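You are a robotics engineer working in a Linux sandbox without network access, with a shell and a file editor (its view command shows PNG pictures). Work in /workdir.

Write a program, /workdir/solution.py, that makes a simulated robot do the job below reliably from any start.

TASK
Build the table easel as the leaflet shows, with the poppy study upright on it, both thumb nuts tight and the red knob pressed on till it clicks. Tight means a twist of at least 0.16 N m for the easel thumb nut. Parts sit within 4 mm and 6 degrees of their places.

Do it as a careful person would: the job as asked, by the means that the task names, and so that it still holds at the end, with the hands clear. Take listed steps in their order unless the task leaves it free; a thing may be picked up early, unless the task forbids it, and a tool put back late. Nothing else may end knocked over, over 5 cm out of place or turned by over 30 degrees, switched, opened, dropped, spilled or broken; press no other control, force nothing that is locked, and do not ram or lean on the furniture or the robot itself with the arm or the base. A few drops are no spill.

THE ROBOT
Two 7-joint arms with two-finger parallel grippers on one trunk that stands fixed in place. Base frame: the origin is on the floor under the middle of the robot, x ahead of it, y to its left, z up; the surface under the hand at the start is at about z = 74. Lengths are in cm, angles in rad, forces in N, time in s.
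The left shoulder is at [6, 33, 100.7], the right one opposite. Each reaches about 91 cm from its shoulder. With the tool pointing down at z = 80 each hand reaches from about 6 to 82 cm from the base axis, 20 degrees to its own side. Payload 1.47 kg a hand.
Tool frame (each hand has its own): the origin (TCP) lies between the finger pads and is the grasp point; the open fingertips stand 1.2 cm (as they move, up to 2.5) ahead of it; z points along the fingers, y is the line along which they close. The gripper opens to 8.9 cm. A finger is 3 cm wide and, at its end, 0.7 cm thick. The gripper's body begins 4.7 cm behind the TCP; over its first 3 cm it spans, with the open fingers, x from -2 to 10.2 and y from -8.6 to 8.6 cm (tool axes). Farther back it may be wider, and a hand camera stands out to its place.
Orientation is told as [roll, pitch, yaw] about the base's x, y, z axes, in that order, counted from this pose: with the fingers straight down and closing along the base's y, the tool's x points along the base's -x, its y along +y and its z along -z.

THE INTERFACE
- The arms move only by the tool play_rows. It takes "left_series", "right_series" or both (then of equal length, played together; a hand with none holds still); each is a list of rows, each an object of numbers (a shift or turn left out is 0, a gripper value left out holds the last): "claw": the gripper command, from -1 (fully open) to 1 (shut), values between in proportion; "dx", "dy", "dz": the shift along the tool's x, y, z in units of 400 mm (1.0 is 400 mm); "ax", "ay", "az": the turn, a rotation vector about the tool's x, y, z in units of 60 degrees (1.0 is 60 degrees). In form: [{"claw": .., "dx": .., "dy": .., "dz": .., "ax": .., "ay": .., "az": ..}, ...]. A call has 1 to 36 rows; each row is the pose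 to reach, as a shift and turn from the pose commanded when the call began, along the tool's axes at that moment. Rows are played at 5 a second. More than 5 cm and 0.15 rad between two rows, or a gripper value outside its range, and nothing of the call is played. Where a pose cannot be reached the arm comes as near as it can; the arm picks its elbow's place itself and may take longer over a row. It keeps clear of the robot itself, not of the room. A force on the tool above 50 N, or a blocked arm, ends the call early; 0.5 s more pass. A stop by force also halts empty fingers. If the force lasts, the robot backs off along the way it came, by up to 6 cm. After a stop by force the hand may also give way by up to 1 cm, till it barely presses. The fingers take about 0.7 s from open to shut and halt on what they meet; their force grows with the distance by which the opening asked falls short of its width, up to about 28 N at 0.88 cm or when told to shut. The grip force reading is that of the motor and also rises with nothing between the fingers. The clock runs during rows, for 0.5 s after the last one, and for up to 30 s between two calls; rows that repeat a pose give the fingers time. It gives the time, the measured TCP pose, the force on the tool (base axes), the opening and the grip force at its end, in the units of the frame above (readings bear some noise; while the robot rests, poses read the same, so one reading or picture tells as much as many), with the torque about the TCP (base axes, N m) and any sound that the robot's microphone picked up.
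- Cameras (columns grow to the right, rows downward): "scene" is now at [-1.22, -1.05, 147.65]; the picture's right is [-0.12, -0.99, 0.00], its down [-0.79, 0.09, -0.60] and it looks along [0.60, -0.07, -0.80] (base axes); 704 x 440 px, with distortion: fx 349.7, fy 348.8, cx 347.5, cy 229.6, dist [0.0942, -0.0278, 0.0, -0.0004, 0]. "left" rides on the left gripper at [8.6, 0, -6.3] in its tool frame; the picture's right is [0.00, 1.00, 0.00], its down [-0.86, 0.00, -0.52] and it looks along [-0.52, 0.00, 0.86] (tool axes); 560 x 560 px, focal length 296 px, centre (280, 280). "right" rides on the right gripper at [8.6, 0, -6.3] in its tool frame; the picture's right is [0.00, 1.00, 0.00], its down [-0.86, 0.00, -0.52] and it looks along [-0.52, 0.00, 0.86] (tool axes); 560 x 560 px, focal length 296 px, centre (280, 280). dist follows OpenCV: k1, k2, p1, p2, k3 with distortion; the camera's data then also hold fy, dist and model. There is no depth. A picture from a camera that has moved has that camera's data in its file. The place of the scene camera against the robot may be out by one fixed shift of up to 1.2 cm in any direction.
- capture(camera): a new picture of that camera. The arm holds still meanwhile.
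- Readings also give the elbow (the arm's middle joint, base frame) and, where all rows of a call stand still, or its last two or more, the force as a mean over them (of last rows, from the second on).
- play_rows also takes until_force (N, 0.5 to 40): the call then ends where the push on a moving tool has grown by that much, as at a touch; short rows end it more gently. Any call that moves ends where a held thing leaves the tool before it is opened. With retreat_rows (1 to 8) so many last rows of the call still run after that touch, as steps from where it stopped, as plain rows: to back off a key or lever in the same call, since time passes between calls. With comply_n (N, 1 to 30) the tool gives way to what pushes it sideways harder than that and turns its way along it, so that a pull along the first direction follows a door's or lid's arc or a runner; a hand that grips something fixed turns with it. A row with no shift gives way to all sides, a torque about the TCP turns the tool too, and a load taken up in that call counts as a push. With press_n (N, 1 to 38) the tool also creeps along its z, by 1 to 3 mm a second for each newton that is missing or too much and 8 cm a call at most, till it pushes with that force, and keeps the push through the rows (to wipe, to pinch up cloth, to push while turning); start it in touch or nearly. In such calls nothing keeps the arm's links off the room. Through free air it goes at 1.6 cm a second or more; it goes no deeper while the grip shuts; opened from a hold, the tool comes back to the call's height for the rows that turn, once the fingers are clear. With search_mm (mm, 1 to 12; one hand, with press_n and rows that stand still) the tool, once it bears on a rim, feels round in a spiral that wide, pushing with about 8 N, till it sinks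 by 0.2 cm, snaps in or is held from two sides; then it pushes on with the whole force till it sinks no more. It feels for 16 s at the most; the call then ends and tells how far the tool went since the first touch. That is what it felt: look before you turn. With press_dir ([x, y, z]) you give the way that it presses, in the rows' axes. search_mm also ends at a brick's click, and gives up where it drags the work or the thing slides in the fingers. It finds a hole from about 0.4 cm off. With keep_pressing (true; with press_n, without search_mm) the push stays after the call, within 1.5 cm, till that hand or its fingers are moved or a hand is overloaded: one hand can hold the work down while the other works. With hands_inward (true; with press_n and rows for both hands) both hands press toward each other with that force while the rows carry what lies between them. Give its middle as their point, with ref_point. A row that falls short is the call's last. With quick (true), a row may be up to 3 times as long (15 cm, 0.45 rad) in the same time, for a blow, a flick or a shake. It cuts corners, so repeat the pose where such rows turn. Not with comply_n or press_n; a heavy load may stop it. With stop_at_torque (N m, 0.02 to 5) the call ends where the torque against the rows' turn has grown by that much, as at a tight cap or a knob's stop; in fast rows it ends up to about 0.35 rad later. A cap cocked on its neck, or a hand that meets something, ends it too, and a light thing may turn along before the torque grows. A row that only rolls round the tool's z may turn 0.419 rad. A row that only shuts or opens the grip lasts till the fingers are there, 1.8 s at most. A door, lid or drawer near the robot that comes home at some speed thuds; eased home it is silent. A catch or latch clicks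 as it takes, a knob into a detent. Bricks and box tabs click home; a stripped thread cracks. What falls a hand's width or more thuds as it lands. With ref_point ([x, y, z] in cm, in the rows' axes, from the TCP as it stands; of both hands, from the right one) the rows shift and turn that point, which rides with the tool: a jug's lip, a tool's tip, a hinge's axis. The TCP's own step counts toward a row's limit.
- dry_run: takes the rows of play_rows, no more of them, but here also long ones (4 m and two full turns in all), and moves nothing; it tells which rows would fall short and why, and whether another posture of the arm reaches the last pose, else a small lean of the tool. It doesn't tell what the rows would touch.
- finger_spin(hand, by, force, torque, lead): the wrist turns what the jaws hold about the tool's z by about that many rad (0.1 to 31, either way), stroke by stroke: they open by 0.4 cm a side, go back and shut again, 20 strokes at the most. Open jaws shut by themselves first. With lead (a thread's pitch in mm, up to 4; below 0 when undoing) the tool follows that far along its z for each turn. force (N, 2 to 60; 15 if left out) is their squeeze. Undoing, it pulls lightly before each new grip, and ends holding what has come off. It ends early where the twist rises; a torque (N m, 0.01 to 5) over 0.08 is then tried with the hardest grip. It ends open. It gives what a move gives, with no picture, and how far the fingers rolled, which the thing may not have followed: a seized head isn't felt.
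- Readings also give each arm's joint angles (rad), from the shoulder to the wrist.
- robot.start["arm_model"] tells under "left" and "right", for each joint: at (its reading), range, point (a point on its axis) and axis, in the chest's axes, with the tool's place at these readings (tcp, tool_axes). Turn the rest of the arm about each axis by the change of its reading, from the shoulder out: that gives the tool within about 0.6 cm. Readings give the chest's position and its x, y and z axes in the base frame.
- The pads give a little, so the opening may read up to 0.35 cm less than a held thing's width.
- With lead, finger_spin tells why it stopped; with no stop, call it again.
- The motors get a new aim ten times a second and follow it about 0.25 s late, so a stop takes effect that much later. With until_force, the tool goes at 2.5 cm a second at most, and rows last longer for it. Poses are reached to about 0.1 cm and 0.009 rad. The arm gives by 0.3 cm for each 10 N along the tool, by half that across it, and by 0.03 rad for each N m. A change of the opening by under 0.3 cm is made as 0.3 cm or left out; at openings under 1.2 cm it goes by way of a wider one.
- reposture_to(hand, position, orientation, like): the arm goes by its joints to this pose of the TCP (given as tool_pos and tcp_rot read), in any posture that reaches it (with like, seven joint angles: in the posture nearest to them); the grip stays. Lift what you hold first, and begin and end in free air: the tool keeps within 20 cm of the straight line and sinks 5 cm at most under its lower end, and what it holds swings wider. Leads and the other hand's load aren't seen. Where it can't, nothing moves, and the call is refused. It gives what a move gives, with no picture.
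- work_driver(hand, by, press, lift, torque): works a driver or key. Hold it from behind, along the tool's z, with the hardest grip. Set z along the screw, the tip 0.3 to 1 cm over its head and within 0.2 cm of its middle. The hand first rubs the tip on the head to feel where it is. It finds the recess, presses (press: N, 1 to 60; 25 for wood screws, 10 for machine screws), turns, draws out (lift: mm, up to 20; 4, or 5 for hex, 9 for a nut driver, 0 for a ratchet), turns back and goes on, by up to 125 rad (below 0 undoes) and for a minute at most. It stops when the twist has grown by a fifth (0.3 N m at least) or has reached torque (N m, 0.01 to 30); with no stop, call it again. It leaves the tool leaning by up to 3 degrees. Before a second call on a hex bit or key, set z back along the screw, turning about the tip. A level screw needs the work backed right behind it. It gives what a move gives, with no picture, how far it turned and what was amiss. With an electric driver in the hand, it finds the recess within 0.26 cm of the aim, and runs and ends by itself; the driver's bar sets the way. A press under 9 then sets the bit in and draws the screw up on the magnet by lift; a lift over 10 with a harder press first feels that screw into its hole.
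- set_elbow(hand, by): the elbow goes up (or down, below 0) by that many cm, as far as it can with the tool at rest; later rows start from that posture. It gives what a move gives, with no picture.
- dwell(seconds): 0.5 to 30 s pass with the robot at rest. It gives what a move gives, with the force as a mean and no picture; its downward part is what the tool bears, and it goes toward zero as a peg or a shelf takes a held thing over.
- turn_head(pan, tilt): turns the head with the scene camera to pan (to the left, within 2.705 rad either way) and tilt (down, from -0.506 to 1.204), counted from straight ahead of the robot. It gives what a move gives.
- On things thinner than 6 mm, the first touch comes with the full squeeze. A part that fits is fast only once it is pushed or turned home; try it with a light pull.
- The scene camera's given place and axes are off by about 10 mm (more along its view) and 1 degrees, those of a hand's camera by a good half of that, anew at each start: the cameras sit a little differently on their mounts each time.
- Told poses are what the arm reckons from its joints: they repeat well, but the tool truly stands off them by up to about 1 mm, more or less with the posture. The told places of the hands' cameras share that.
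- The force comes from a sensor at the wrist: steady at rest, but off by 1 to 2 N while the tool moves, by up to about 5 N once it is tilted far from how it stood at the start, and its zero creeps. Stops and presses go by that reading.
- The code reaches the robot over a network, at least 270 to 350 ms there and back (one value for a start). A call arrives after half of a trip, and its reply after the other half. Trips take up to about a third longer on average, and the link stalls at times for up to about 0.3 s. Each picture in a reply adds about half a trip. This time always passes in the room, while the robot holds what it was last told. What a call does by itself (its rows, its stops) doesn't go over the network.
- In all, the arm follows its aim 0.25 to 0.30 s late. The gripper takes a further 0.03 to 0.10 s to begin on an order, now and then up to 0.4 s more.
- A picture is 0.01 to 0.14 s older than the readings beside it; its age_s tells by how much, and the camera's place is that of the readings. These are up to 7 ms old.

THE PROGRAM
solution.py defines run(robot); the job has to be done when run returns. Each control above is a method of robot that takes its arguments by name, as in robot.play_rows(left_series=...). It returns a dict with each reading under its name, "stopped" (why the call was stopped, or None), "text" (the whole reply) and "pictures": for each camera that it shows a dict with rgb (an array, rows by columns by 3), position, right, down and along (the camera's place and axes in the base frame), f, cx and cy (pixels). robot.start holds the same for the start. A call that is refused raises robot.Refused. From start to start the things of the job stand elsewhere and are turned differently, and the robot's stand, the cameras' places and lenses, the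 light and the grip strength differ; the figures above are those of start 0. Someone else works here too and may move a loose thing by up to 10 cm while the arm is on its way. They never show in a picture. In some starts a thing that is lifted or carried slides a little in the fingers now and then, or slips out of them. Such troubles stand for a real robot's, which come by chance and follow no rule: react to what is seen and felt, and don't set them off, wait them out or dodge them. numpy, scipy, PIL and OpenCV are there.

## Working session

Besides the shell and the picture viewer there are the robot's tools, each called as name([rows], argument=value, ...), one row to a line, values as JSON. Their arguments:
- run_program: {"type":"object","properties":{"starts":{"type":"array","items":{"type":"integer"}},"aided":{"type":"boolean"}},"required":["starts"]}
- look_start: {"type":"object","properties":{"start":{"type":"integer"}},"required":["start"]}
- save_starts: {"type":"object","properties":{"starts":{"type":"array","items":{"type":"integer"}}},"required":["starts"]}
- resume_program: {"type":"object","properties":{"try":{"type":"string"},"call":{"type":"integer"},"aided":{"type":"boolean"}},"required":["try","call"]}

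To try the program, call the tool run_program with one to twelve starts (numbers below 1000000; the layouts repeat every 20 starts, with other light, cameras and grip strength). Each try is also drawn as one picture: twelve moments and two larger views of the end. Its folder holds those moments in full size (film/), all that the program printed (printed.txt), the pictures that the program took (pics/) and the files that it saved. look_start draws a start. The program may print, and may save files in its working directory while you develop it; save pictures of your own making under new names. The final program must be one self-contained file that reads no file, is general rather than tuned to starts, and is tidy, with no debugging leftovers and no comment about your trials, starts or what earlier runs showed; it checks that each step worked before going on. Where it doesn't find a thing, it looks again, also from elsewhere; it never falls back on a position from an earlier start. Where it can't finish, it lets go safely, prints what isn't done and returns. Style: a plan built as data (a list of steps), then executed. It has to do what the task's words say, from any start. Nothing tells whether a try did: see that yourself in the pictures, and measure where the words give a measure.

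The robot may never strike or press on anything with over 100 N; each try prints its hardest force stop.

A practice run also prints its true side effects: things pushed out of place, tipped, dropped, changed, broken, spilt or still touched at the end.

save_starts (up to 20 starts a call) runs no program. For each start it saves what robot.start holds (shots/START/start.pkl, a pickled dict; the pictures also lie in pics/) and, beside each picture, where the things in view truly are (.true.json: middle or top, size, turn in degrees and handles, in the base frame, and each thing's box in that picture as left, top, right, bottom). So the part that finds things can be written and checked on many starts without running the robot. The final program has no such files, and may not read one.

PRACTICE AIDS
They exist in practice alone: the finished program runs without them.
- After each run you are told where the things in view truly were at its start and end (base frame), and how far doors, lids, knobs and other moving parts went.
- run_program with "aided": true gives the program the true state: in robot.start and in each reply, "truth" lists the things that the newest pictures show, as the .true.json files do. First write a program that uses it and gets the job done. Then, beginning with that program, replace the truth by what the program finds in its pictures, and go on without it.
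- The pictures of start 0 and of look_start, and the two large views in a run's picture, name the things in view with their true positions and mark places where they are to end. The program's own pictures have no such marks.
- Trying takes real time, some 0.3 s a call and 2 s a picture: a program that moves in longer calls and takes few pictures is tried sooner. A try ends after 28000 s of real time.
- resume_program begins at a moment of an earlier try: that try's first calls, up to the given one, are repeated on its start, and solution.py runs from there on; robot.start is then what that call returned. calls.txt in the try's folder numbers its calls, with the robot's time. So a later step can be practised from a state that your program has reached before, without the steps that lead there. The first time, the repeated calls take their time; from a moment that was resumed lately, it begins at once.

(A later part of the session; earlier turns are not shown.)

```bash
cd /workdir; cat > eps.py <<'E'
"""hold episodes of a run, from the finger silhouettes in the hand pictures"""
from dev import *
def wide(im):
    # wide-open fingers cover these two patches and leave the middle free
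    g=im.astype(float); dark=(g.max(2)<95)&((g.max(2)-g.min(2))<24)
    a=dark[372:400,112:138].mean()+dark[372:400,422:448].mean()
    return a>1.2
def episodes(run):
    out=[];cur={}
    for f in sorted(glob.glob(f'runs/{run}/pics/*.png'),key=lambda g:int(os.path.basename(g).split('_')[0])):
        n,side=os.path.basename(f)[:-4].split('_')
        if side=='scene': continue
        if wide(cv2.imread(f)): cur.pop(side,None)
        else:
            if side not in cur: cur[side]=[]; out.append(cur[side])
            cur[side].append(f)
    return out
if __name__=='__main__':
    ims=[];lab=[]
    for run in sys.argv[1:]:
        E=episodes(run); print(run,len(E),[len(e) for e in E])
        ims.append(np.zeros((130,130,3),np.uint8)); lab.append(run[-3:])
        for e in E:
            f=e[min(1,len(e)-1)]
            im=cv2.resize(cv2.imread(f)[230:490,150:410],(130,130),interpolation=cv2.INTER_AREA)
            ims.append((255*(im/255.)**.7).astype(np.uint8)); lab.append(os.path.basename(e[0]).split('_')[0]+os.path.basename(e[0]).split('_')[1][0]+' x%d'%len(e))
    tile(ims,'v/s.png',2000,lab)
E
python3 eps.py 028_start118 028_start124 028_start125 028_start126 028_start127 028_start128
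```

```text
028_start118 26 [1, 1, 1, 1, 4, 1, 2, 5, 3, 4, 5, 8, 2, 4, 6, 6, 4, 4, 5, 4, 3, 4, 4, 1, 4, 4]
028_start124 33 [2, 3, 4, 1, 1, 4, 5, 1, 2, 4, 3, 4, 5, 6, 3, 6, 6, 7, 4, 2, 2, 2, 4, 4, 5, 1, 4, 3, 5, 3, 4, 4, 4]
028_start125 27 [1, 1, 5, 1, 2, 3, 5, 3, 1, 2, 5, 5, 5, 1, 5, 6, 4, 4, 4, 4, 4, 2, 1, 4, 4, 1, 4]
028_start126 28 [3, 1, 1, 1, 4, 1, 2, 4, 3, 4, 5, 5, 4, 1, 6, 6, 4, 5, 1, 4, 3, 4, 4, 2, 2, 1, 4, 4]
028_start127 26 [3, 1, 1, 1, 3, 1, 2, 4, 1, 3, 3, 6, 5, 5, 4, 7, 2, 4, 2, 5, 5, 2, 7, 4, 4, 4]
028_start128 27 [1, 1, 1, 3, 1, 4, 3, 1, 3, 2, 1, 5, 5, 5, 1, 6, 1, 6, 4, 4, 4, 2, 3, 5, 4, 4, 4]
```

View /workdir/v/s.png

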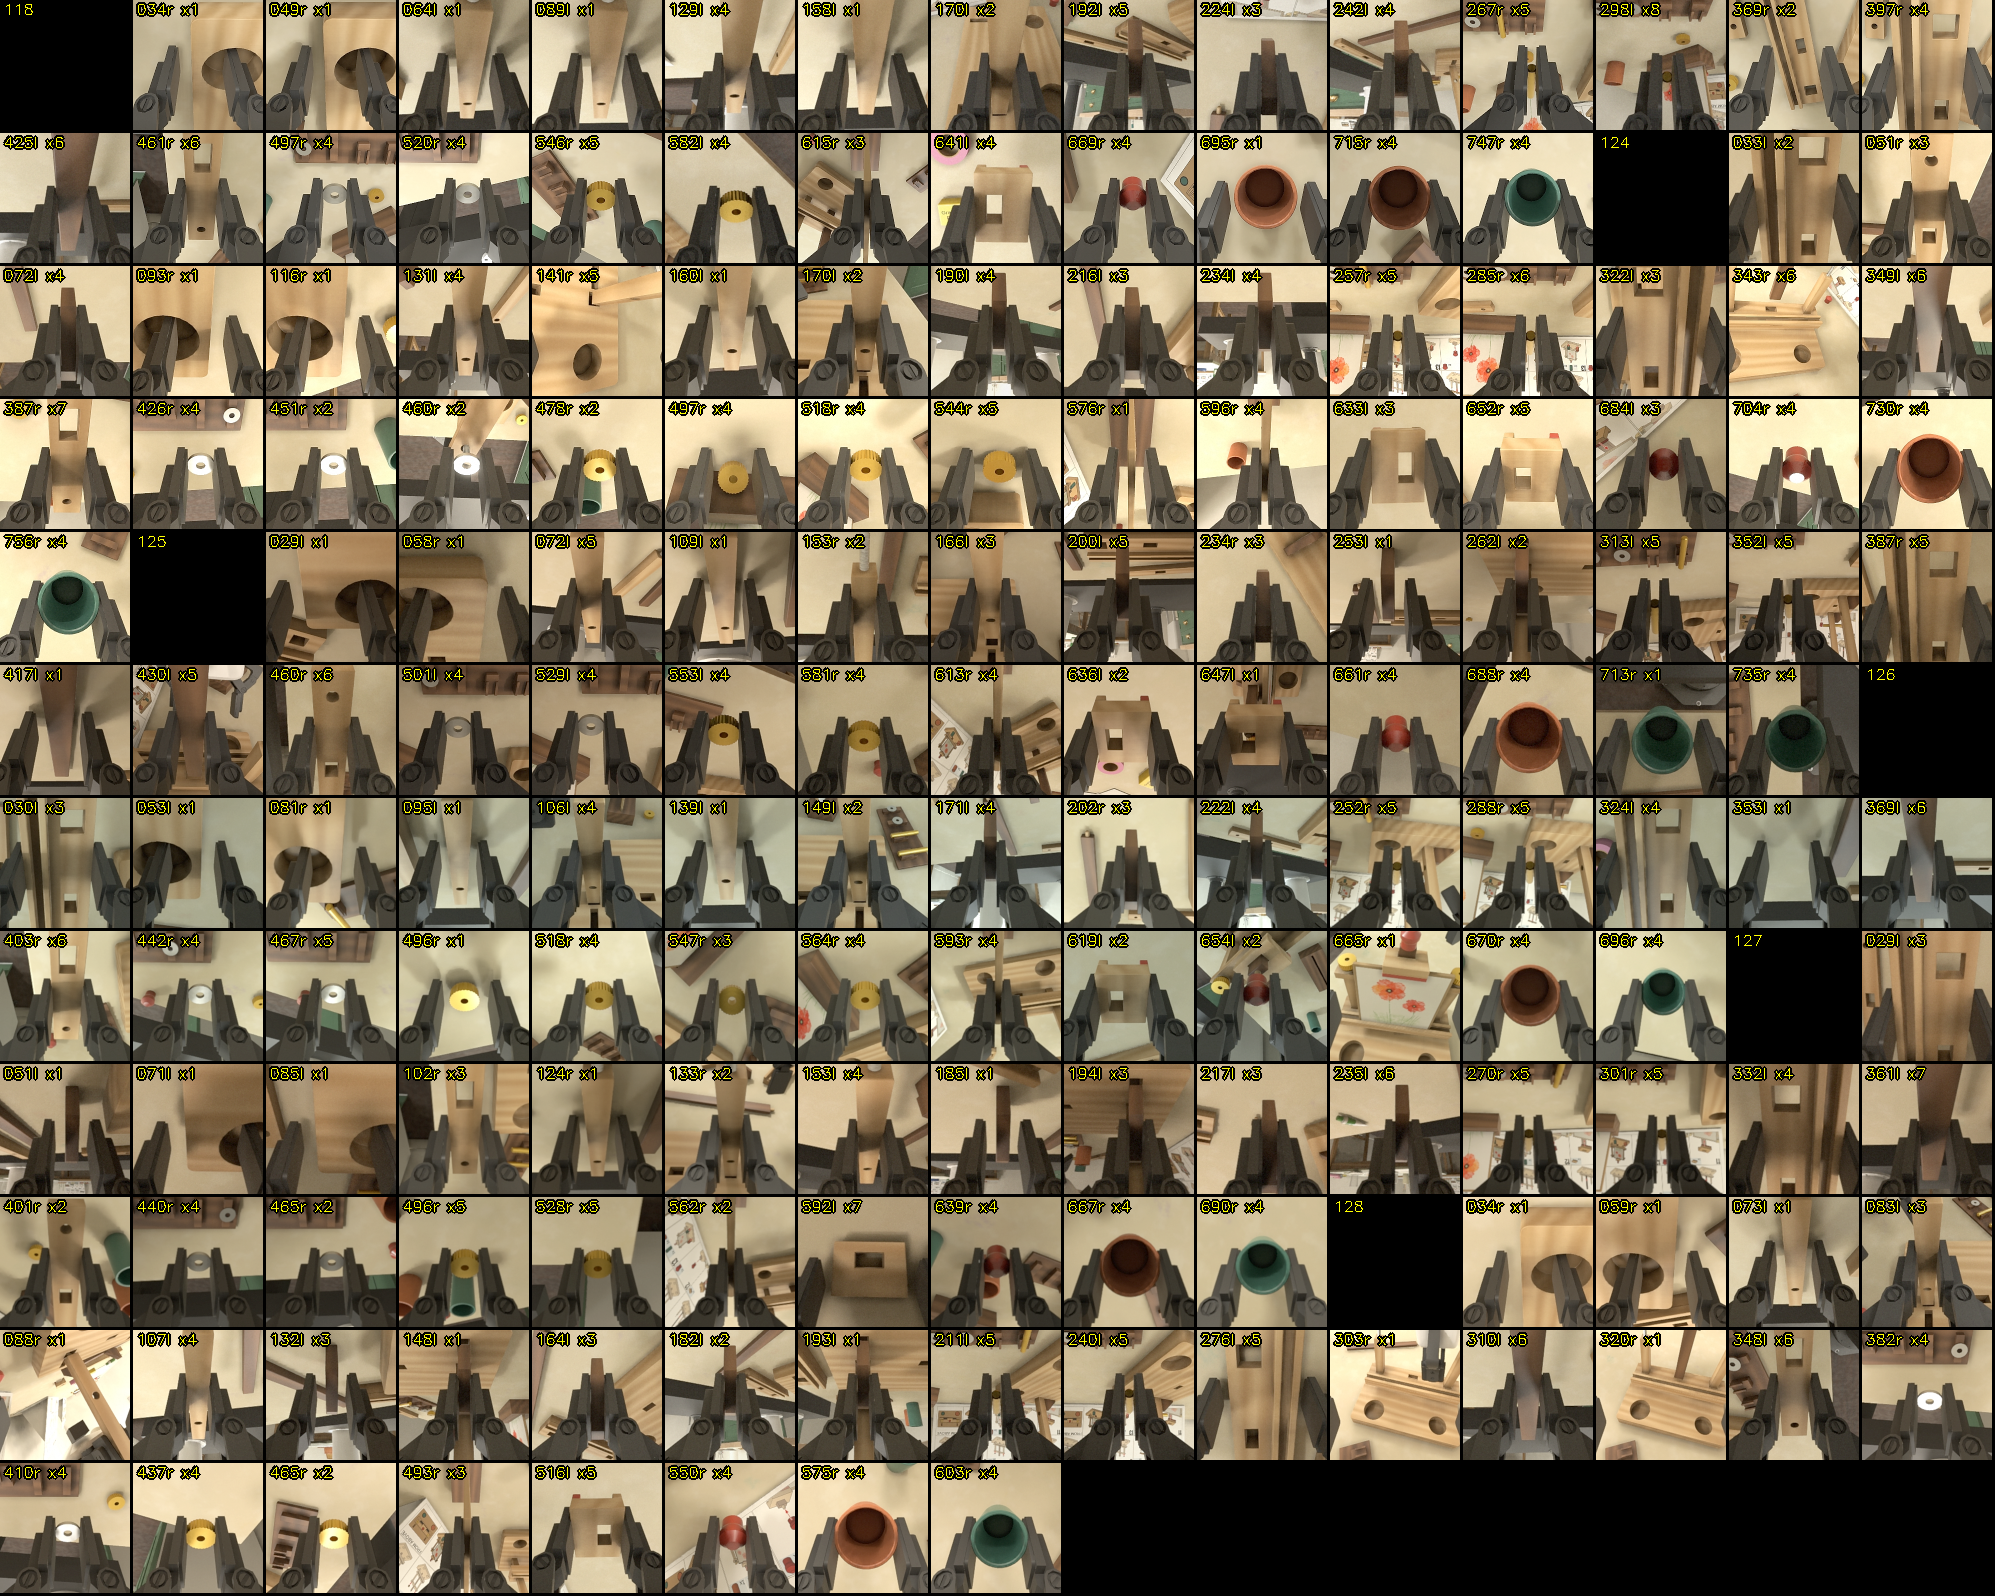

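```bash
cd /workdir; python3 - <<'E'
import re
s=open('eps.py').read()
s=s.replace("""    return a>1.2
""","""    b=min(dark[455:480,165:200].mean(),dark[455:480,360:395].mean())
    return a>1.2 and b<0.6
""")
open('eps.py','w').write(s)
E
python3 eps.py 028_start129 028_start130 028_start131 028_start132 028_start133 028_start134
```

```text
028_start129 27 [1, 3, 3, 2, 4, 4, 3, 5, 3, 4, 6, 5, 6, 1, 1, 2, 9, 6, 5, 11, 4, 4, 3, 4, 4, 4, 4]
028_start130 23 [1, 1, 3, 4, 4, 4, 3, 4, 5, 5, 3, 6, 7, 6, 6, 4, 1, 5, 4, 4, 5, 4, 4]
028_start131 23 [1, 7, 1, 1, 3, 5, 1, 3, 4, 11, 6, 17, 10, 7, 6, 4, 4, 4, 5, 4, 11, 4, 5]
028_start132 28 [1, 1, 6, 4, 3, 5, 3, 5, 5, 5, 4, 6, 9, 1, 5, 1, 1, 6, 4, 5, 6, 1, 4, 1, 1, 4, 5, 4]
028_start133 28 [2, 6, 3, 1, 1, 1, 2, 1, 1, 1, 2, 5, 1, 3, 5, 3, 5, 14, 7, 4, 4, 5, 6, 4, 6, 4, 4, 5]
028_start134 27 [2, 1, 6, 5, 3, 4, 4, 5, 2, 3, 4, 6, 22, 5, 1, 7, 8, 5, 5, 4, 1, 7, 5, 4, 6, 12, 6]
```

View /workdir/v/s.png

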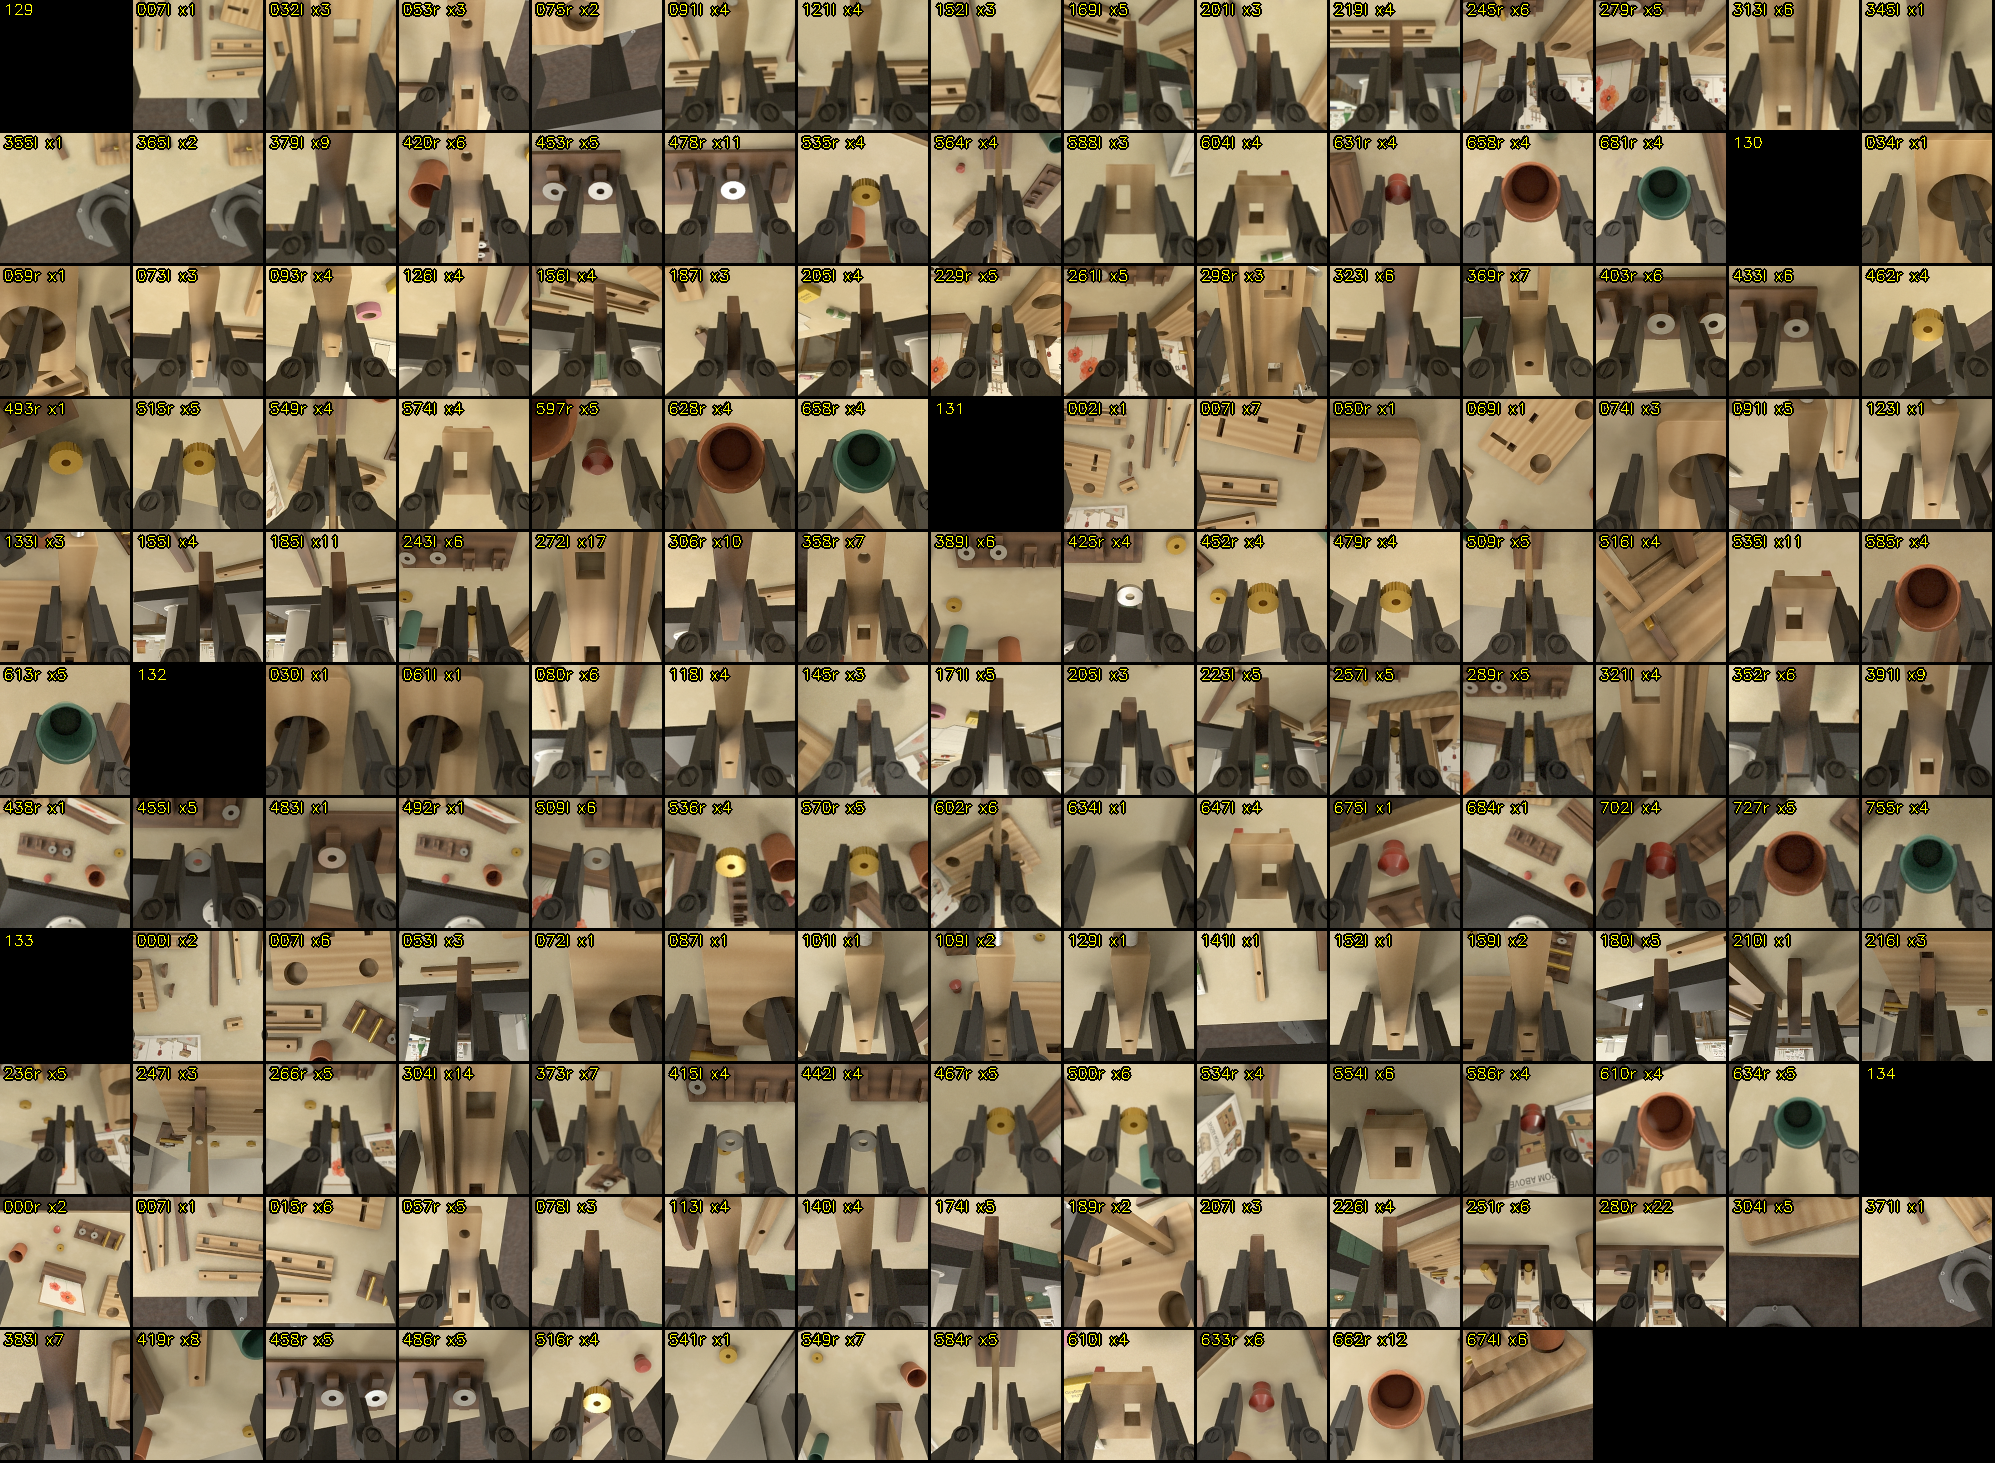

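```bash
cd /workdir; cat > seq.py <<'E'
from dev import *
def seq(run,lo,hi,n=10,size=196):
    fs=[f for f in sorted(glob.glob(f'runs/028_start{run}/pics/*.png')) if lo<=int(os.path.basename(f)[:3])<=hi]
    if len(fs)>n: fs=fs[:n-3]+fs[-3:]
    ims=[(255*(cv2.resize(cv2.imread(f),(size,size),interpolation=cv2.INTER_AREA)/255.)**.75).astype(np.uint8) for f in fs]
    lab=[f'{run} '+os.path.basename(f)[:5] for f in fs]
    while len(ims)<n: ims.append(np.zeros((size,size,3),np.uint8)); lab.append('')
    return ims,lab
I=[];L=[]
for a in sys.argv[1:]:
    i,l=seq(*map(int,a.split(':'))); I+=i; L+=l
tile(I,'v/s.png',2000,L)
E
python3 seq.py 125:105:156 125:709:738 126:492:521 129:341:382 130:489:518 132:479:512 132:671:705 133:125:156; cp v/s.png v/s_a.png
python3 seq.py 118:60:92 118:86:132 118:365:400 118:691:718 124:474:500 124:497:521 ; cp v/s.png v/s_b.png
```

```text
(no output)
```

View /workdir/v/s_a.png

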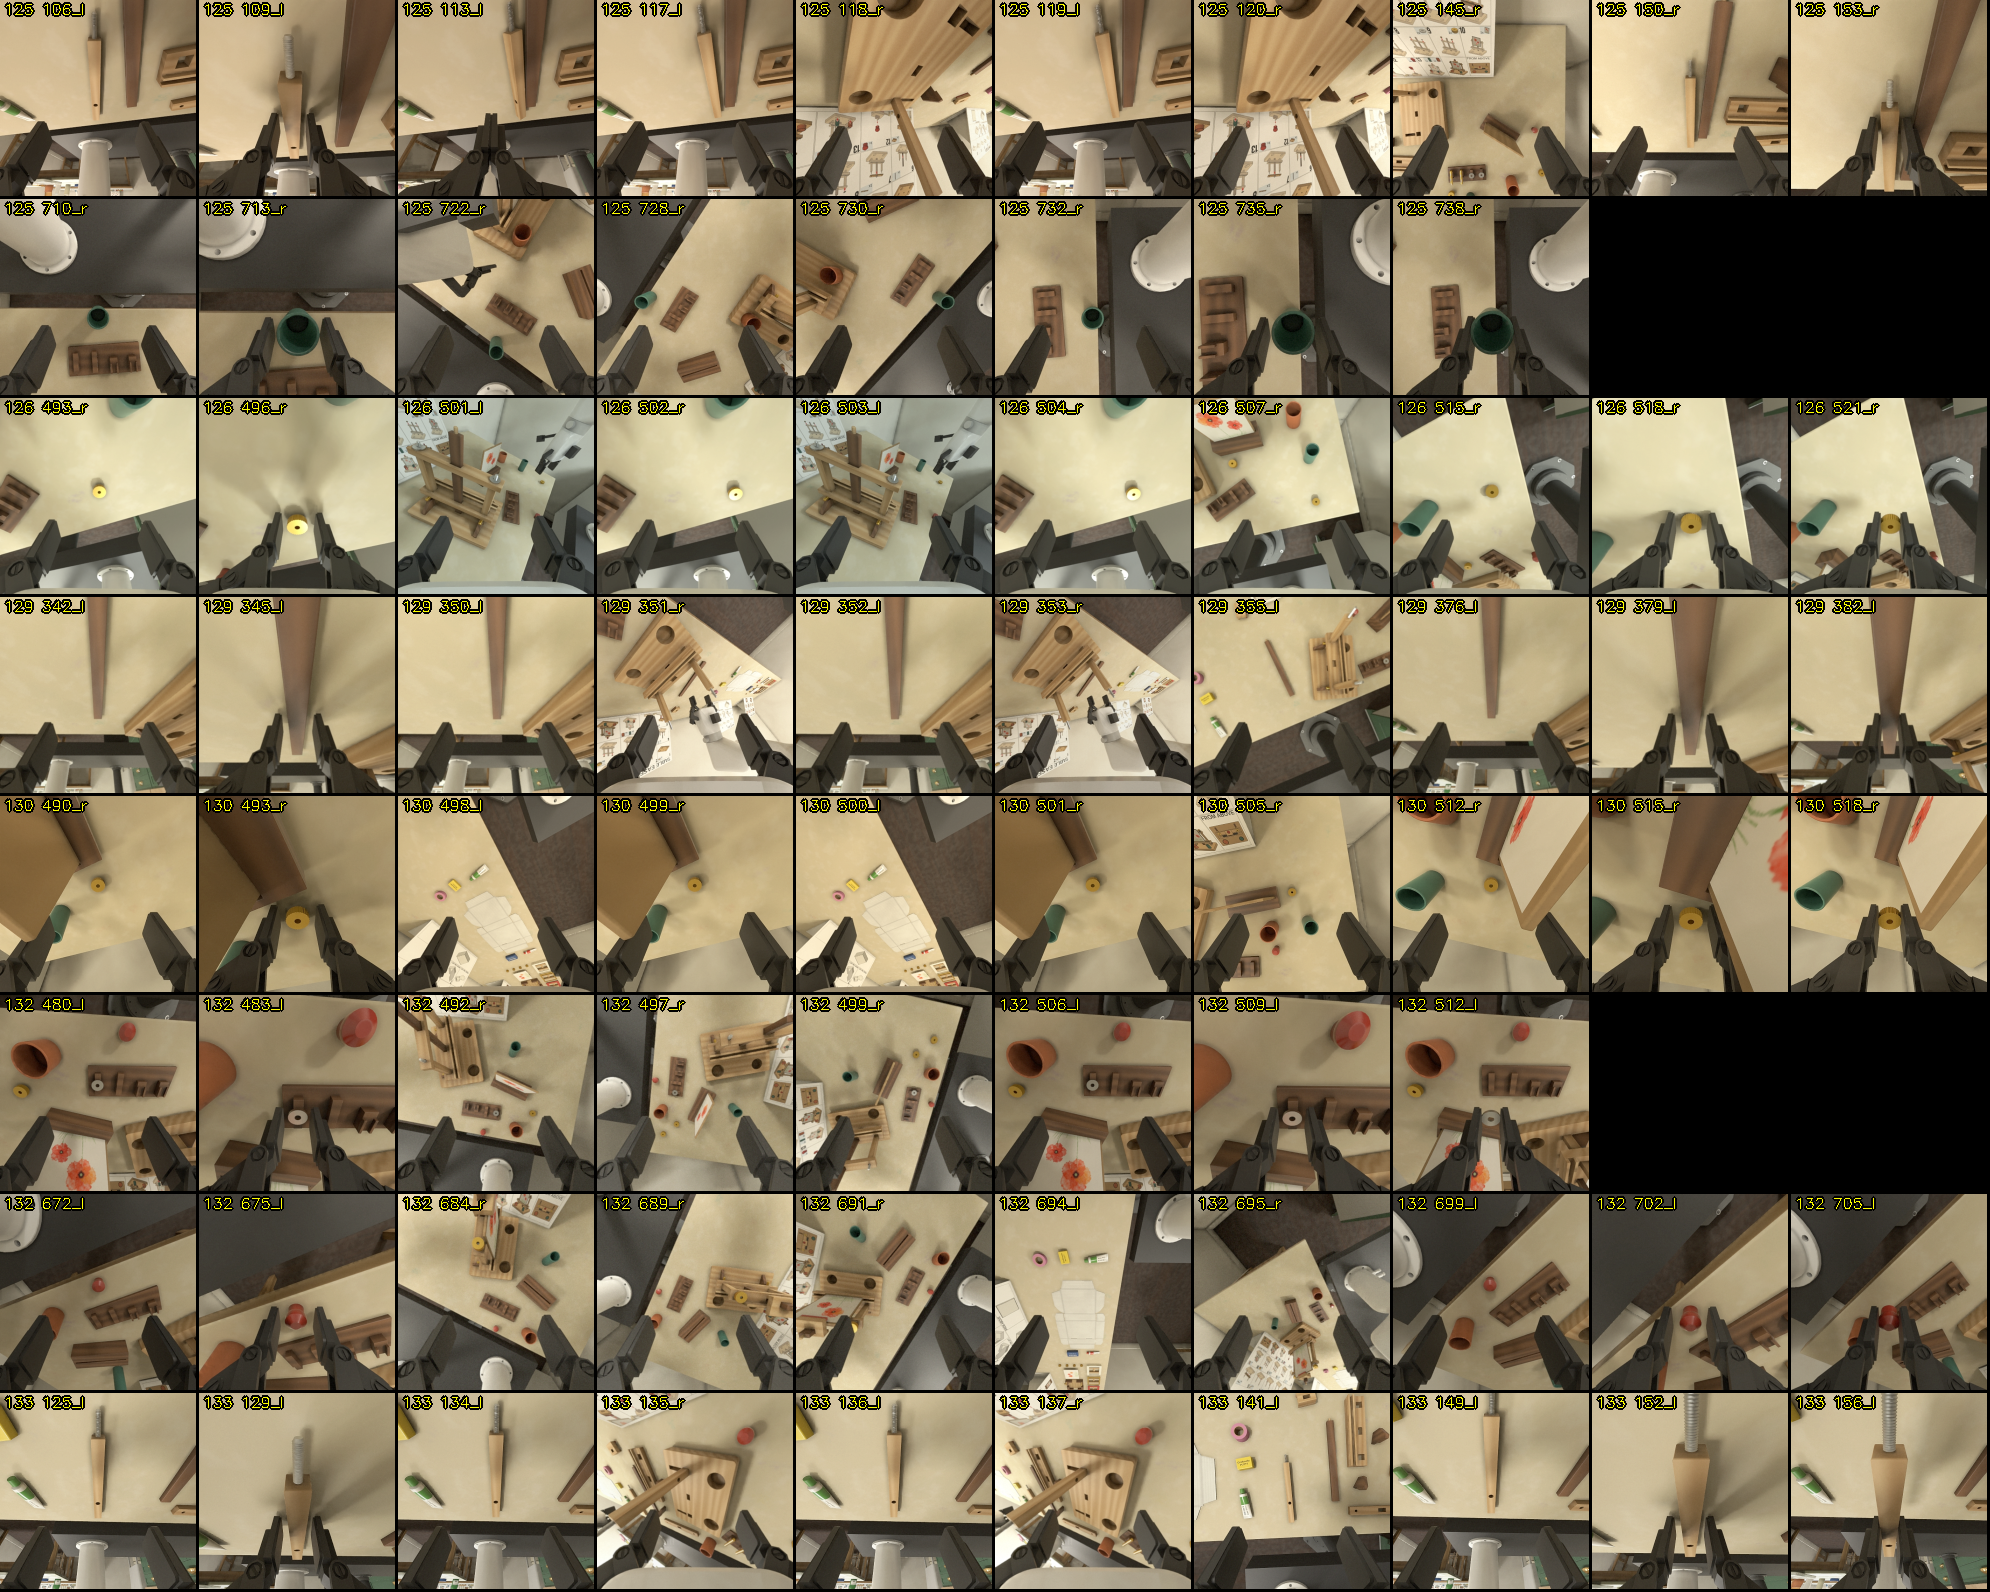

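View /workdir/v/s_b.png

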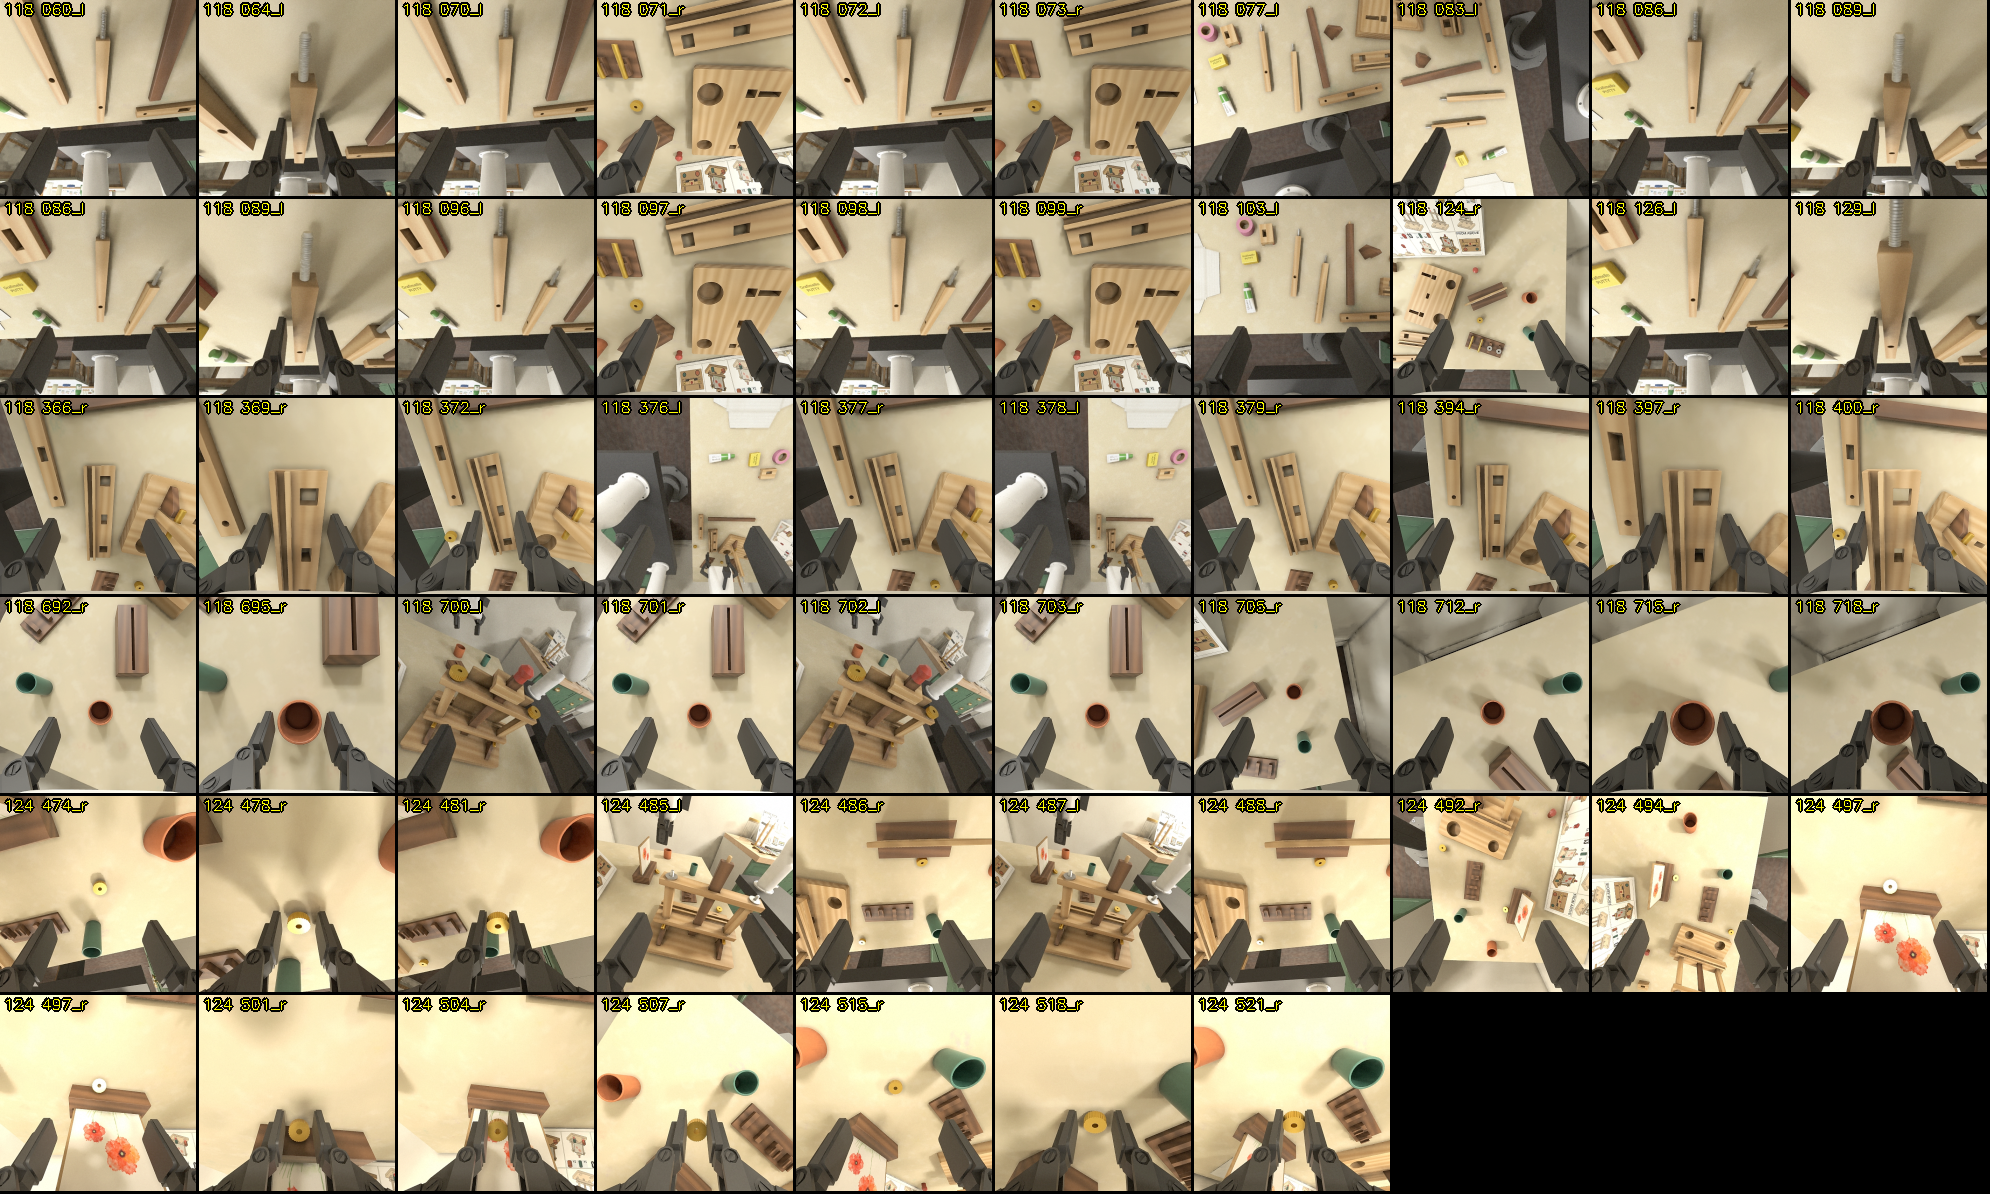

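```bash
cd /workdir; cat x_stress.py; cat mk.py; sed -n 294,372p src/j_build.py; sed -n 1,94p src/i_handle.py
```

```text
# development only: fault injection, to practise the recovery (never part of the final program)
ODDS = dict(pin=0.35, washer=0.4, nut=0.35, study=0.5, clamp=0.4, knob=0.5, pot=0.35, beaker=0.35,
            brace=0.15, upright=0.25, mast=0.3, rail=0.3, ledge=0.25)
_RND = []; _DROPPED = set()
def rnd():
    if not _RND: _RND.append(np.random.default_rng(int(abs(np.sum(_START["pictures"]["left"]["rgb"][::7, ::7].astype(int))))))
    return _RND[0]
def drop(arm, how):
    LOG("INJECT drop", arm.load.kind.name, how, arm.load.T[:3, 3])
    name = arm.load.kind.name; _DROPPED.add(arm.load)
    arm.play([arm.aim], min(arm.grip.width + 1.0, WIDE_OPEN))
    raise Trouble(f"the {name} slipped out of the fingers")
_take = Handler.take
def take(self, thing, stance):
    arm = stance.arm; arm.doomed = False
    if thing in _DROPPED or rnd().random() > ODDS[thing.kind.name]: return _take(self, thing, stance)
    if rnd().random() < 0.33:
        ok = _take(self, thing, stance); arm.doomed = ok; return ok
    way = thing.exit
    if not self.grasp(thing, stance): return False
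    arm.move(pose(unit(way)) @ arm.aim, pose(way * rnd().uniform(0.37, 1)) @ arm.aim)
    drop(arm, "lift")
Handler.take = take
_swing = Arm.swing
def swing(self, q, goal=None):
    if self.load and getattr(self, "doomed", False):
        self.doomed = False
        _swing(self, self.joints + rnd().uniform(0.1, 0.7) * (q - self.joints))
        drop(self, "swing")
    return _swing(self, q, goal)
Arm.swing = swing
def _cap(self, other):
    if _ROBOT[0].t > 3300: raise Impasse("dev time limit")
    v = _capture(self, other); v.call = _ROBOT[0].n; return v
Arm.capture = _cap
_save = save_state
def save_state(b, name):
    with contextlib.suppress(ValueError): _save(b, name)
_do = Builder.do
def do(self, step):
    sc = self.scene
    mine = [t for t in sc.movable() if t.kind.name == step.kind]
    if mine and rnd().random() < 0.1:
        t = mine[0]
        for _ in range(50):
            a, r = rnd().uniform(0, 2 * PI), rnd().uniform(2, 10); m = pose(moved(t.T, t.kind.middle))
            T = shift(r * np.cos(a), r * np.sin(a), 0) @ m @ turn(Z, rnd().uniform(-0.4, 0.4)) @ inv(m) @ t.T
            if not t.shape.hull.at(T).touch(sc.boxes([t]), 1.5) and T[0, 3] < 75:
                LOG("INJECT shift", step.kind, t.T[:3, 3], T[:3, 3]); t.set(T); break
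    try: _do(self, step)
    except Impasse as e:
        LOG("STRESS FAIL", step.name, e); print("failed:", step.name, e)
        if step.kind in ("base", "upright", "ledge", "mast", "rail") or "dev time" in str(e): raise
        self.stand_down()
        for t in [t for t in sc.every(step.kind) if not t.carrier and (not t.guess or not t.level)][:1]: sc.things.remove(t)
        self.built[step.name] = sc.base
Builder.do = do
"""mk.py [until] [resume state]: writes the development solution.py"""
import sys, dev
until=sys.argv[1] if len(sys.argv)>1 else ''; res=sys.argv[2] if len(sys.argv)>2 else ''
extra=open(sys.argv[3]).read() if len(sys.argv)>3 else ''
open('/workdir/solution.py','w').write(dev.source()+open('logger.py').read()+open('devrun.py').read()+f'UNTIL={until!r}\nRESUME={res and "/workdir/"+res!r}\n'+extra)
        for _ in range(7):
            if self.base_serves(step):
                return
            for arm in self.arms:
                self.empty_hand(arm)
            tracks, costs = self.best_tracks([self.site])
            LOG("base track", costs[0], tracks[0][[7, 15]])
            if costs[0] > 100:
                self.site = None
                raise Trouble("the base's way is blocked")
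            self.clear(base.shape.hull.grown(0.75).at(flat(*tracks[0].T)))
            self.drag(flat(*tracks[0].T))
        raise Trouble("the base could not be turned")

    # ---- fetching a part

    def seatings(self, step, wishes, base, things):
        """Stances for putting a part in its place. An arm that reaches round to the other arm's
        side of the easel leaves that little room to watch from."""
        seat = base @ step.seat @ pose(min(step.beyond, 0) * np.array(step.way))
        found = self.stances(wishes, [seat @ T for T in KINDS[step.kind].turns],
                             base[:3, :3] @ step.approach, things)
        for s in found:
            wrist = moved(s.T, -22 * Z) - seat[:3, 3]
            s.cost += 0.15 * max(-wrist[1] * np.sign(s.arm.linkage.shoulder[1]), 0)
        return sorted(found, key=lambda stance: stance.cost)

    def easiest(self, step, base, things):
        """How awkward a step is, and the way of doing it that is least so. What comes from a
        holder has to go in as it is taken."""
        kind, options = KINDS[step.kind], []
        wishes = self.wishes(kind, SPARE)
        if self.scene.slots(kind):
            wishes = {(s.arm, s.grip) for thing in self.scene.loose() if thing.kind is kind
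                      for s in self.picks(thing, wishes)} or wishes
        for way in filter(None, (step, step.otherwise)):
            found = self.seatings(way, wishes, base, things)
            options.append((found[0].cost + (way is not step) if found else HOPELESS, way))
        return min(options, key=lambda option: option[0])

    def fetch(self, step):
        """Gets the step's part into a hand so that it can be put in place; gives that stance."""
        scene, kind = self.scene, KINDS[step.kind]
        fitting = self.wishes(kind, SPARE)

        def seatings(wishes, without):
            return self.seatings(step, wishes, scene.base.T, scene.boxes(without))

        for _ in range(12):
            arm = next((arm for arm in self.arms if arm.load), None)
            if arm and arm.load.kind is not kind:
                self.empty_hand(arm)
                continue
            if arm and arm.grip.cost < SPARE:
                held = self.held(arm)
                as_meant = (gap(held.T, arm.grip.T) < np.array([0.45, 0.1])).all()
                for grip in [held] + [arm.grip] * bool(as_meant):
                    for stance in seatings([(arm, grip)], [arm.load]):
                        return stance
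            things = [arm.load] if arm else [t for t in scene.loose() if t.kind is kind]
            ranks = [(t.misses["hemmed in"], t.level) for t in things]    # a tumbled one goes first
            things = [t for t, rank in zip(things, ranks) if rank == min(ranks)]
            finals = {(s.arm, s.grip): s.cost for s in seatings(fitting, things[:1])[::-1]}
            if not finals:
                blocked = seatings(fitting, scene.movable() + things)
                if not blocked:
                    self.site = None
                    raise Trouble("no hand reaches the place")
                if arm:
                    self.empty_hand(arm)
                self.clear(blocked[0].sweep().grown(1.2))
            elif arm:
                LOG("regrip", kind.name)
                self.regrip(arm, finals)
            else:
                options = [(s.cost + finals[s.arm, s.grip], thing, s)
                           for thing in things for s in self.picks(thing, finals)]
                if options:
                    self.take(*min(options, key=lambda option: option[0])[1:])
# ---------------------------------------------------------------------------- handling parts

class Handler(Mover):
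    """Finds loose parts, takes them up and sets them down."""
    ABOVE = pose(0.35 * Z)    # a part is planned to be set down so much higher than it will be
    work_room = Boxes()       # where parts are better not set down

    def look(self, *arms):
        return [arm.capture(self.other(arm)) for arm in arms]

    def overview(self, arm, spots):
        """Pictures from above; each spot is the camera's position and the hand's yaw and lean."""
        views = []
        for position, yaw, lean in spots:
            T = pose(axes=DOWN) @ turn(Z, yaw) @ turn(Y, lean)
            tools = np.array([shift(*(position - (T @ CAMERA)[:3, 3]))
                              @ T @ turn(Z, slack) for slack in (0, 0.4, -0.4)])
            q, costs = self.postures(arm, tools, self.obstacles(arm))
            costs[arm.hand(WIDE_OPEN).gaps(tools, self.obstacles(arm)) < 2] = np.inf
            best = np.argmin(costs + (0, 1, 1))
            if costs[best] < np.inf and self.attempt_travel(arm, tools[best], q[best]):
                views += self.look(arm)
        return views

    def survey(self, aside=0.0):
        """Pictures of the whole table from both hands."""
        views = []
        for arm, y, side in zip(self.arms, (14, -30), (1, -1)):
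            views += self.overview(arm, [((31, y + aside, 116), 0, 0.25),
                                         ((44, y - aside, 116), side * PI / 2, 0.25),
                                         ((60, y + aside, 116), PI, 0.54)])
        return views

    def views_round(self, point):
        """Pictures of a place on the table from three sides, by an empty hand."""
        arm = min(self.arms, key=lambda arm: 100 * bool(arm.load)
                  + np.linalg.norm(point + 4 * Y - arm.linkage.shoulder))
        tall = any(np.linalg.norm((t.T[:3, 3] - point)[:2]) < 25 for t in self.scene.riders())
        height, out = 41 if tall else 32, (point - arm.linkage.shoulder) * (1, 1, 0)
        middle = arm.linkage.shoulder * (1, 1, 0) + unit(out) * np.clip(np.linalg.norm(out), 32, 58)
        bearing, spots = -np.arctan2(out[1], out[0]), []
        for swing, lean in ((PI, 0.54), (PI / 2, 0.3), (-PI / 2, 0.3)):
            side = (pose(axes=DOWN) @ turn(Z, bearing + swing))[:3, 0]
            spots.append((middle + (TABLE + height) * Z + side * (0.54 - lean) * height,
                          bearing + swing, lean))
        return self.overview(arm, spots)

    def take_stock(self):
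        """Calibrates the cameras and finds everything, looking again for what is missing."""
        scene, views = self.scene, []
        for aside in (0, 9, -9):
            views += self.survey(aside)
            if not scene.base.guess and scene.calibrate(views):
                for arm in self.arms[::-1]:
                    x, y = scene.base.T[:2, 3]
                    views += self.overview(arm, [((min(x - 3, 62), y, 106), PI, 0.54)])
                scene.calibrate(views)
            if scene.base.guess:
                scene.chart_table(views)
                scene.take_stock(views, anyhow=aside < 0)
                scene.refine(views)
                scene.chart_table(views)
            LOG("missing", [t.kind.name for t in scene.things if not t.guess])
            if len(scene.known()) == len(scene.things):
                return
        raise Trouble("not found: " + ", ".join(t.kind.name for t in scene.things if not t.guess))

    def relocate(self, thing, near):
        """Looks for a thing that is not where it was thought to be, and checks the others too."""
        scene, views = self.scene, self.look(*self.arms)
        for more, least in ((lambda: self.views_round(near), 0.67), (self.survey, 0.6),
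                            (lambda: self.survey(9), 0.5)):
            views += more()
            if scene.find(thing, views, True, least):
                LOG("found again:", thing.kind.name, thing.T[:3, 3], thing.T[2, :3], thing.level)
                return scene.review(views, [thing])
        raise Trouble(f"the {thing.kind.name} cannot be found")

    # ---- taking up

    def wishes(self, kind, below=np.inf):
        """The pairs of arm and grip for a kind of part, with their costs, up to some cost."""
        return {(arm, grip): grip.cost
                for arm in self.arms for grip in kind.grips if grip.cost < below}

    def picks(self, thing, wishes, gone=()):
        """Stances for taking a thing where it is, if some others were gone. Those that have been
        tried on it in vain cost more."""
        parts = [thing.T @ T for T in thing.kind.turns]
        found = self.stances(wishes, parts, thing.exit, self.scene.boxes([thing, *gone]))
        for stance, tried in itertools.product(found, thing.tried):
            alike = (abs(stance.T - tried.T) < (0.2, 0.2, 0.2, 1)).all()
            stance.cost += alike and stance.arm is tried.arm
        return sorted(found, key=lambda stance: stance.cost)
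```

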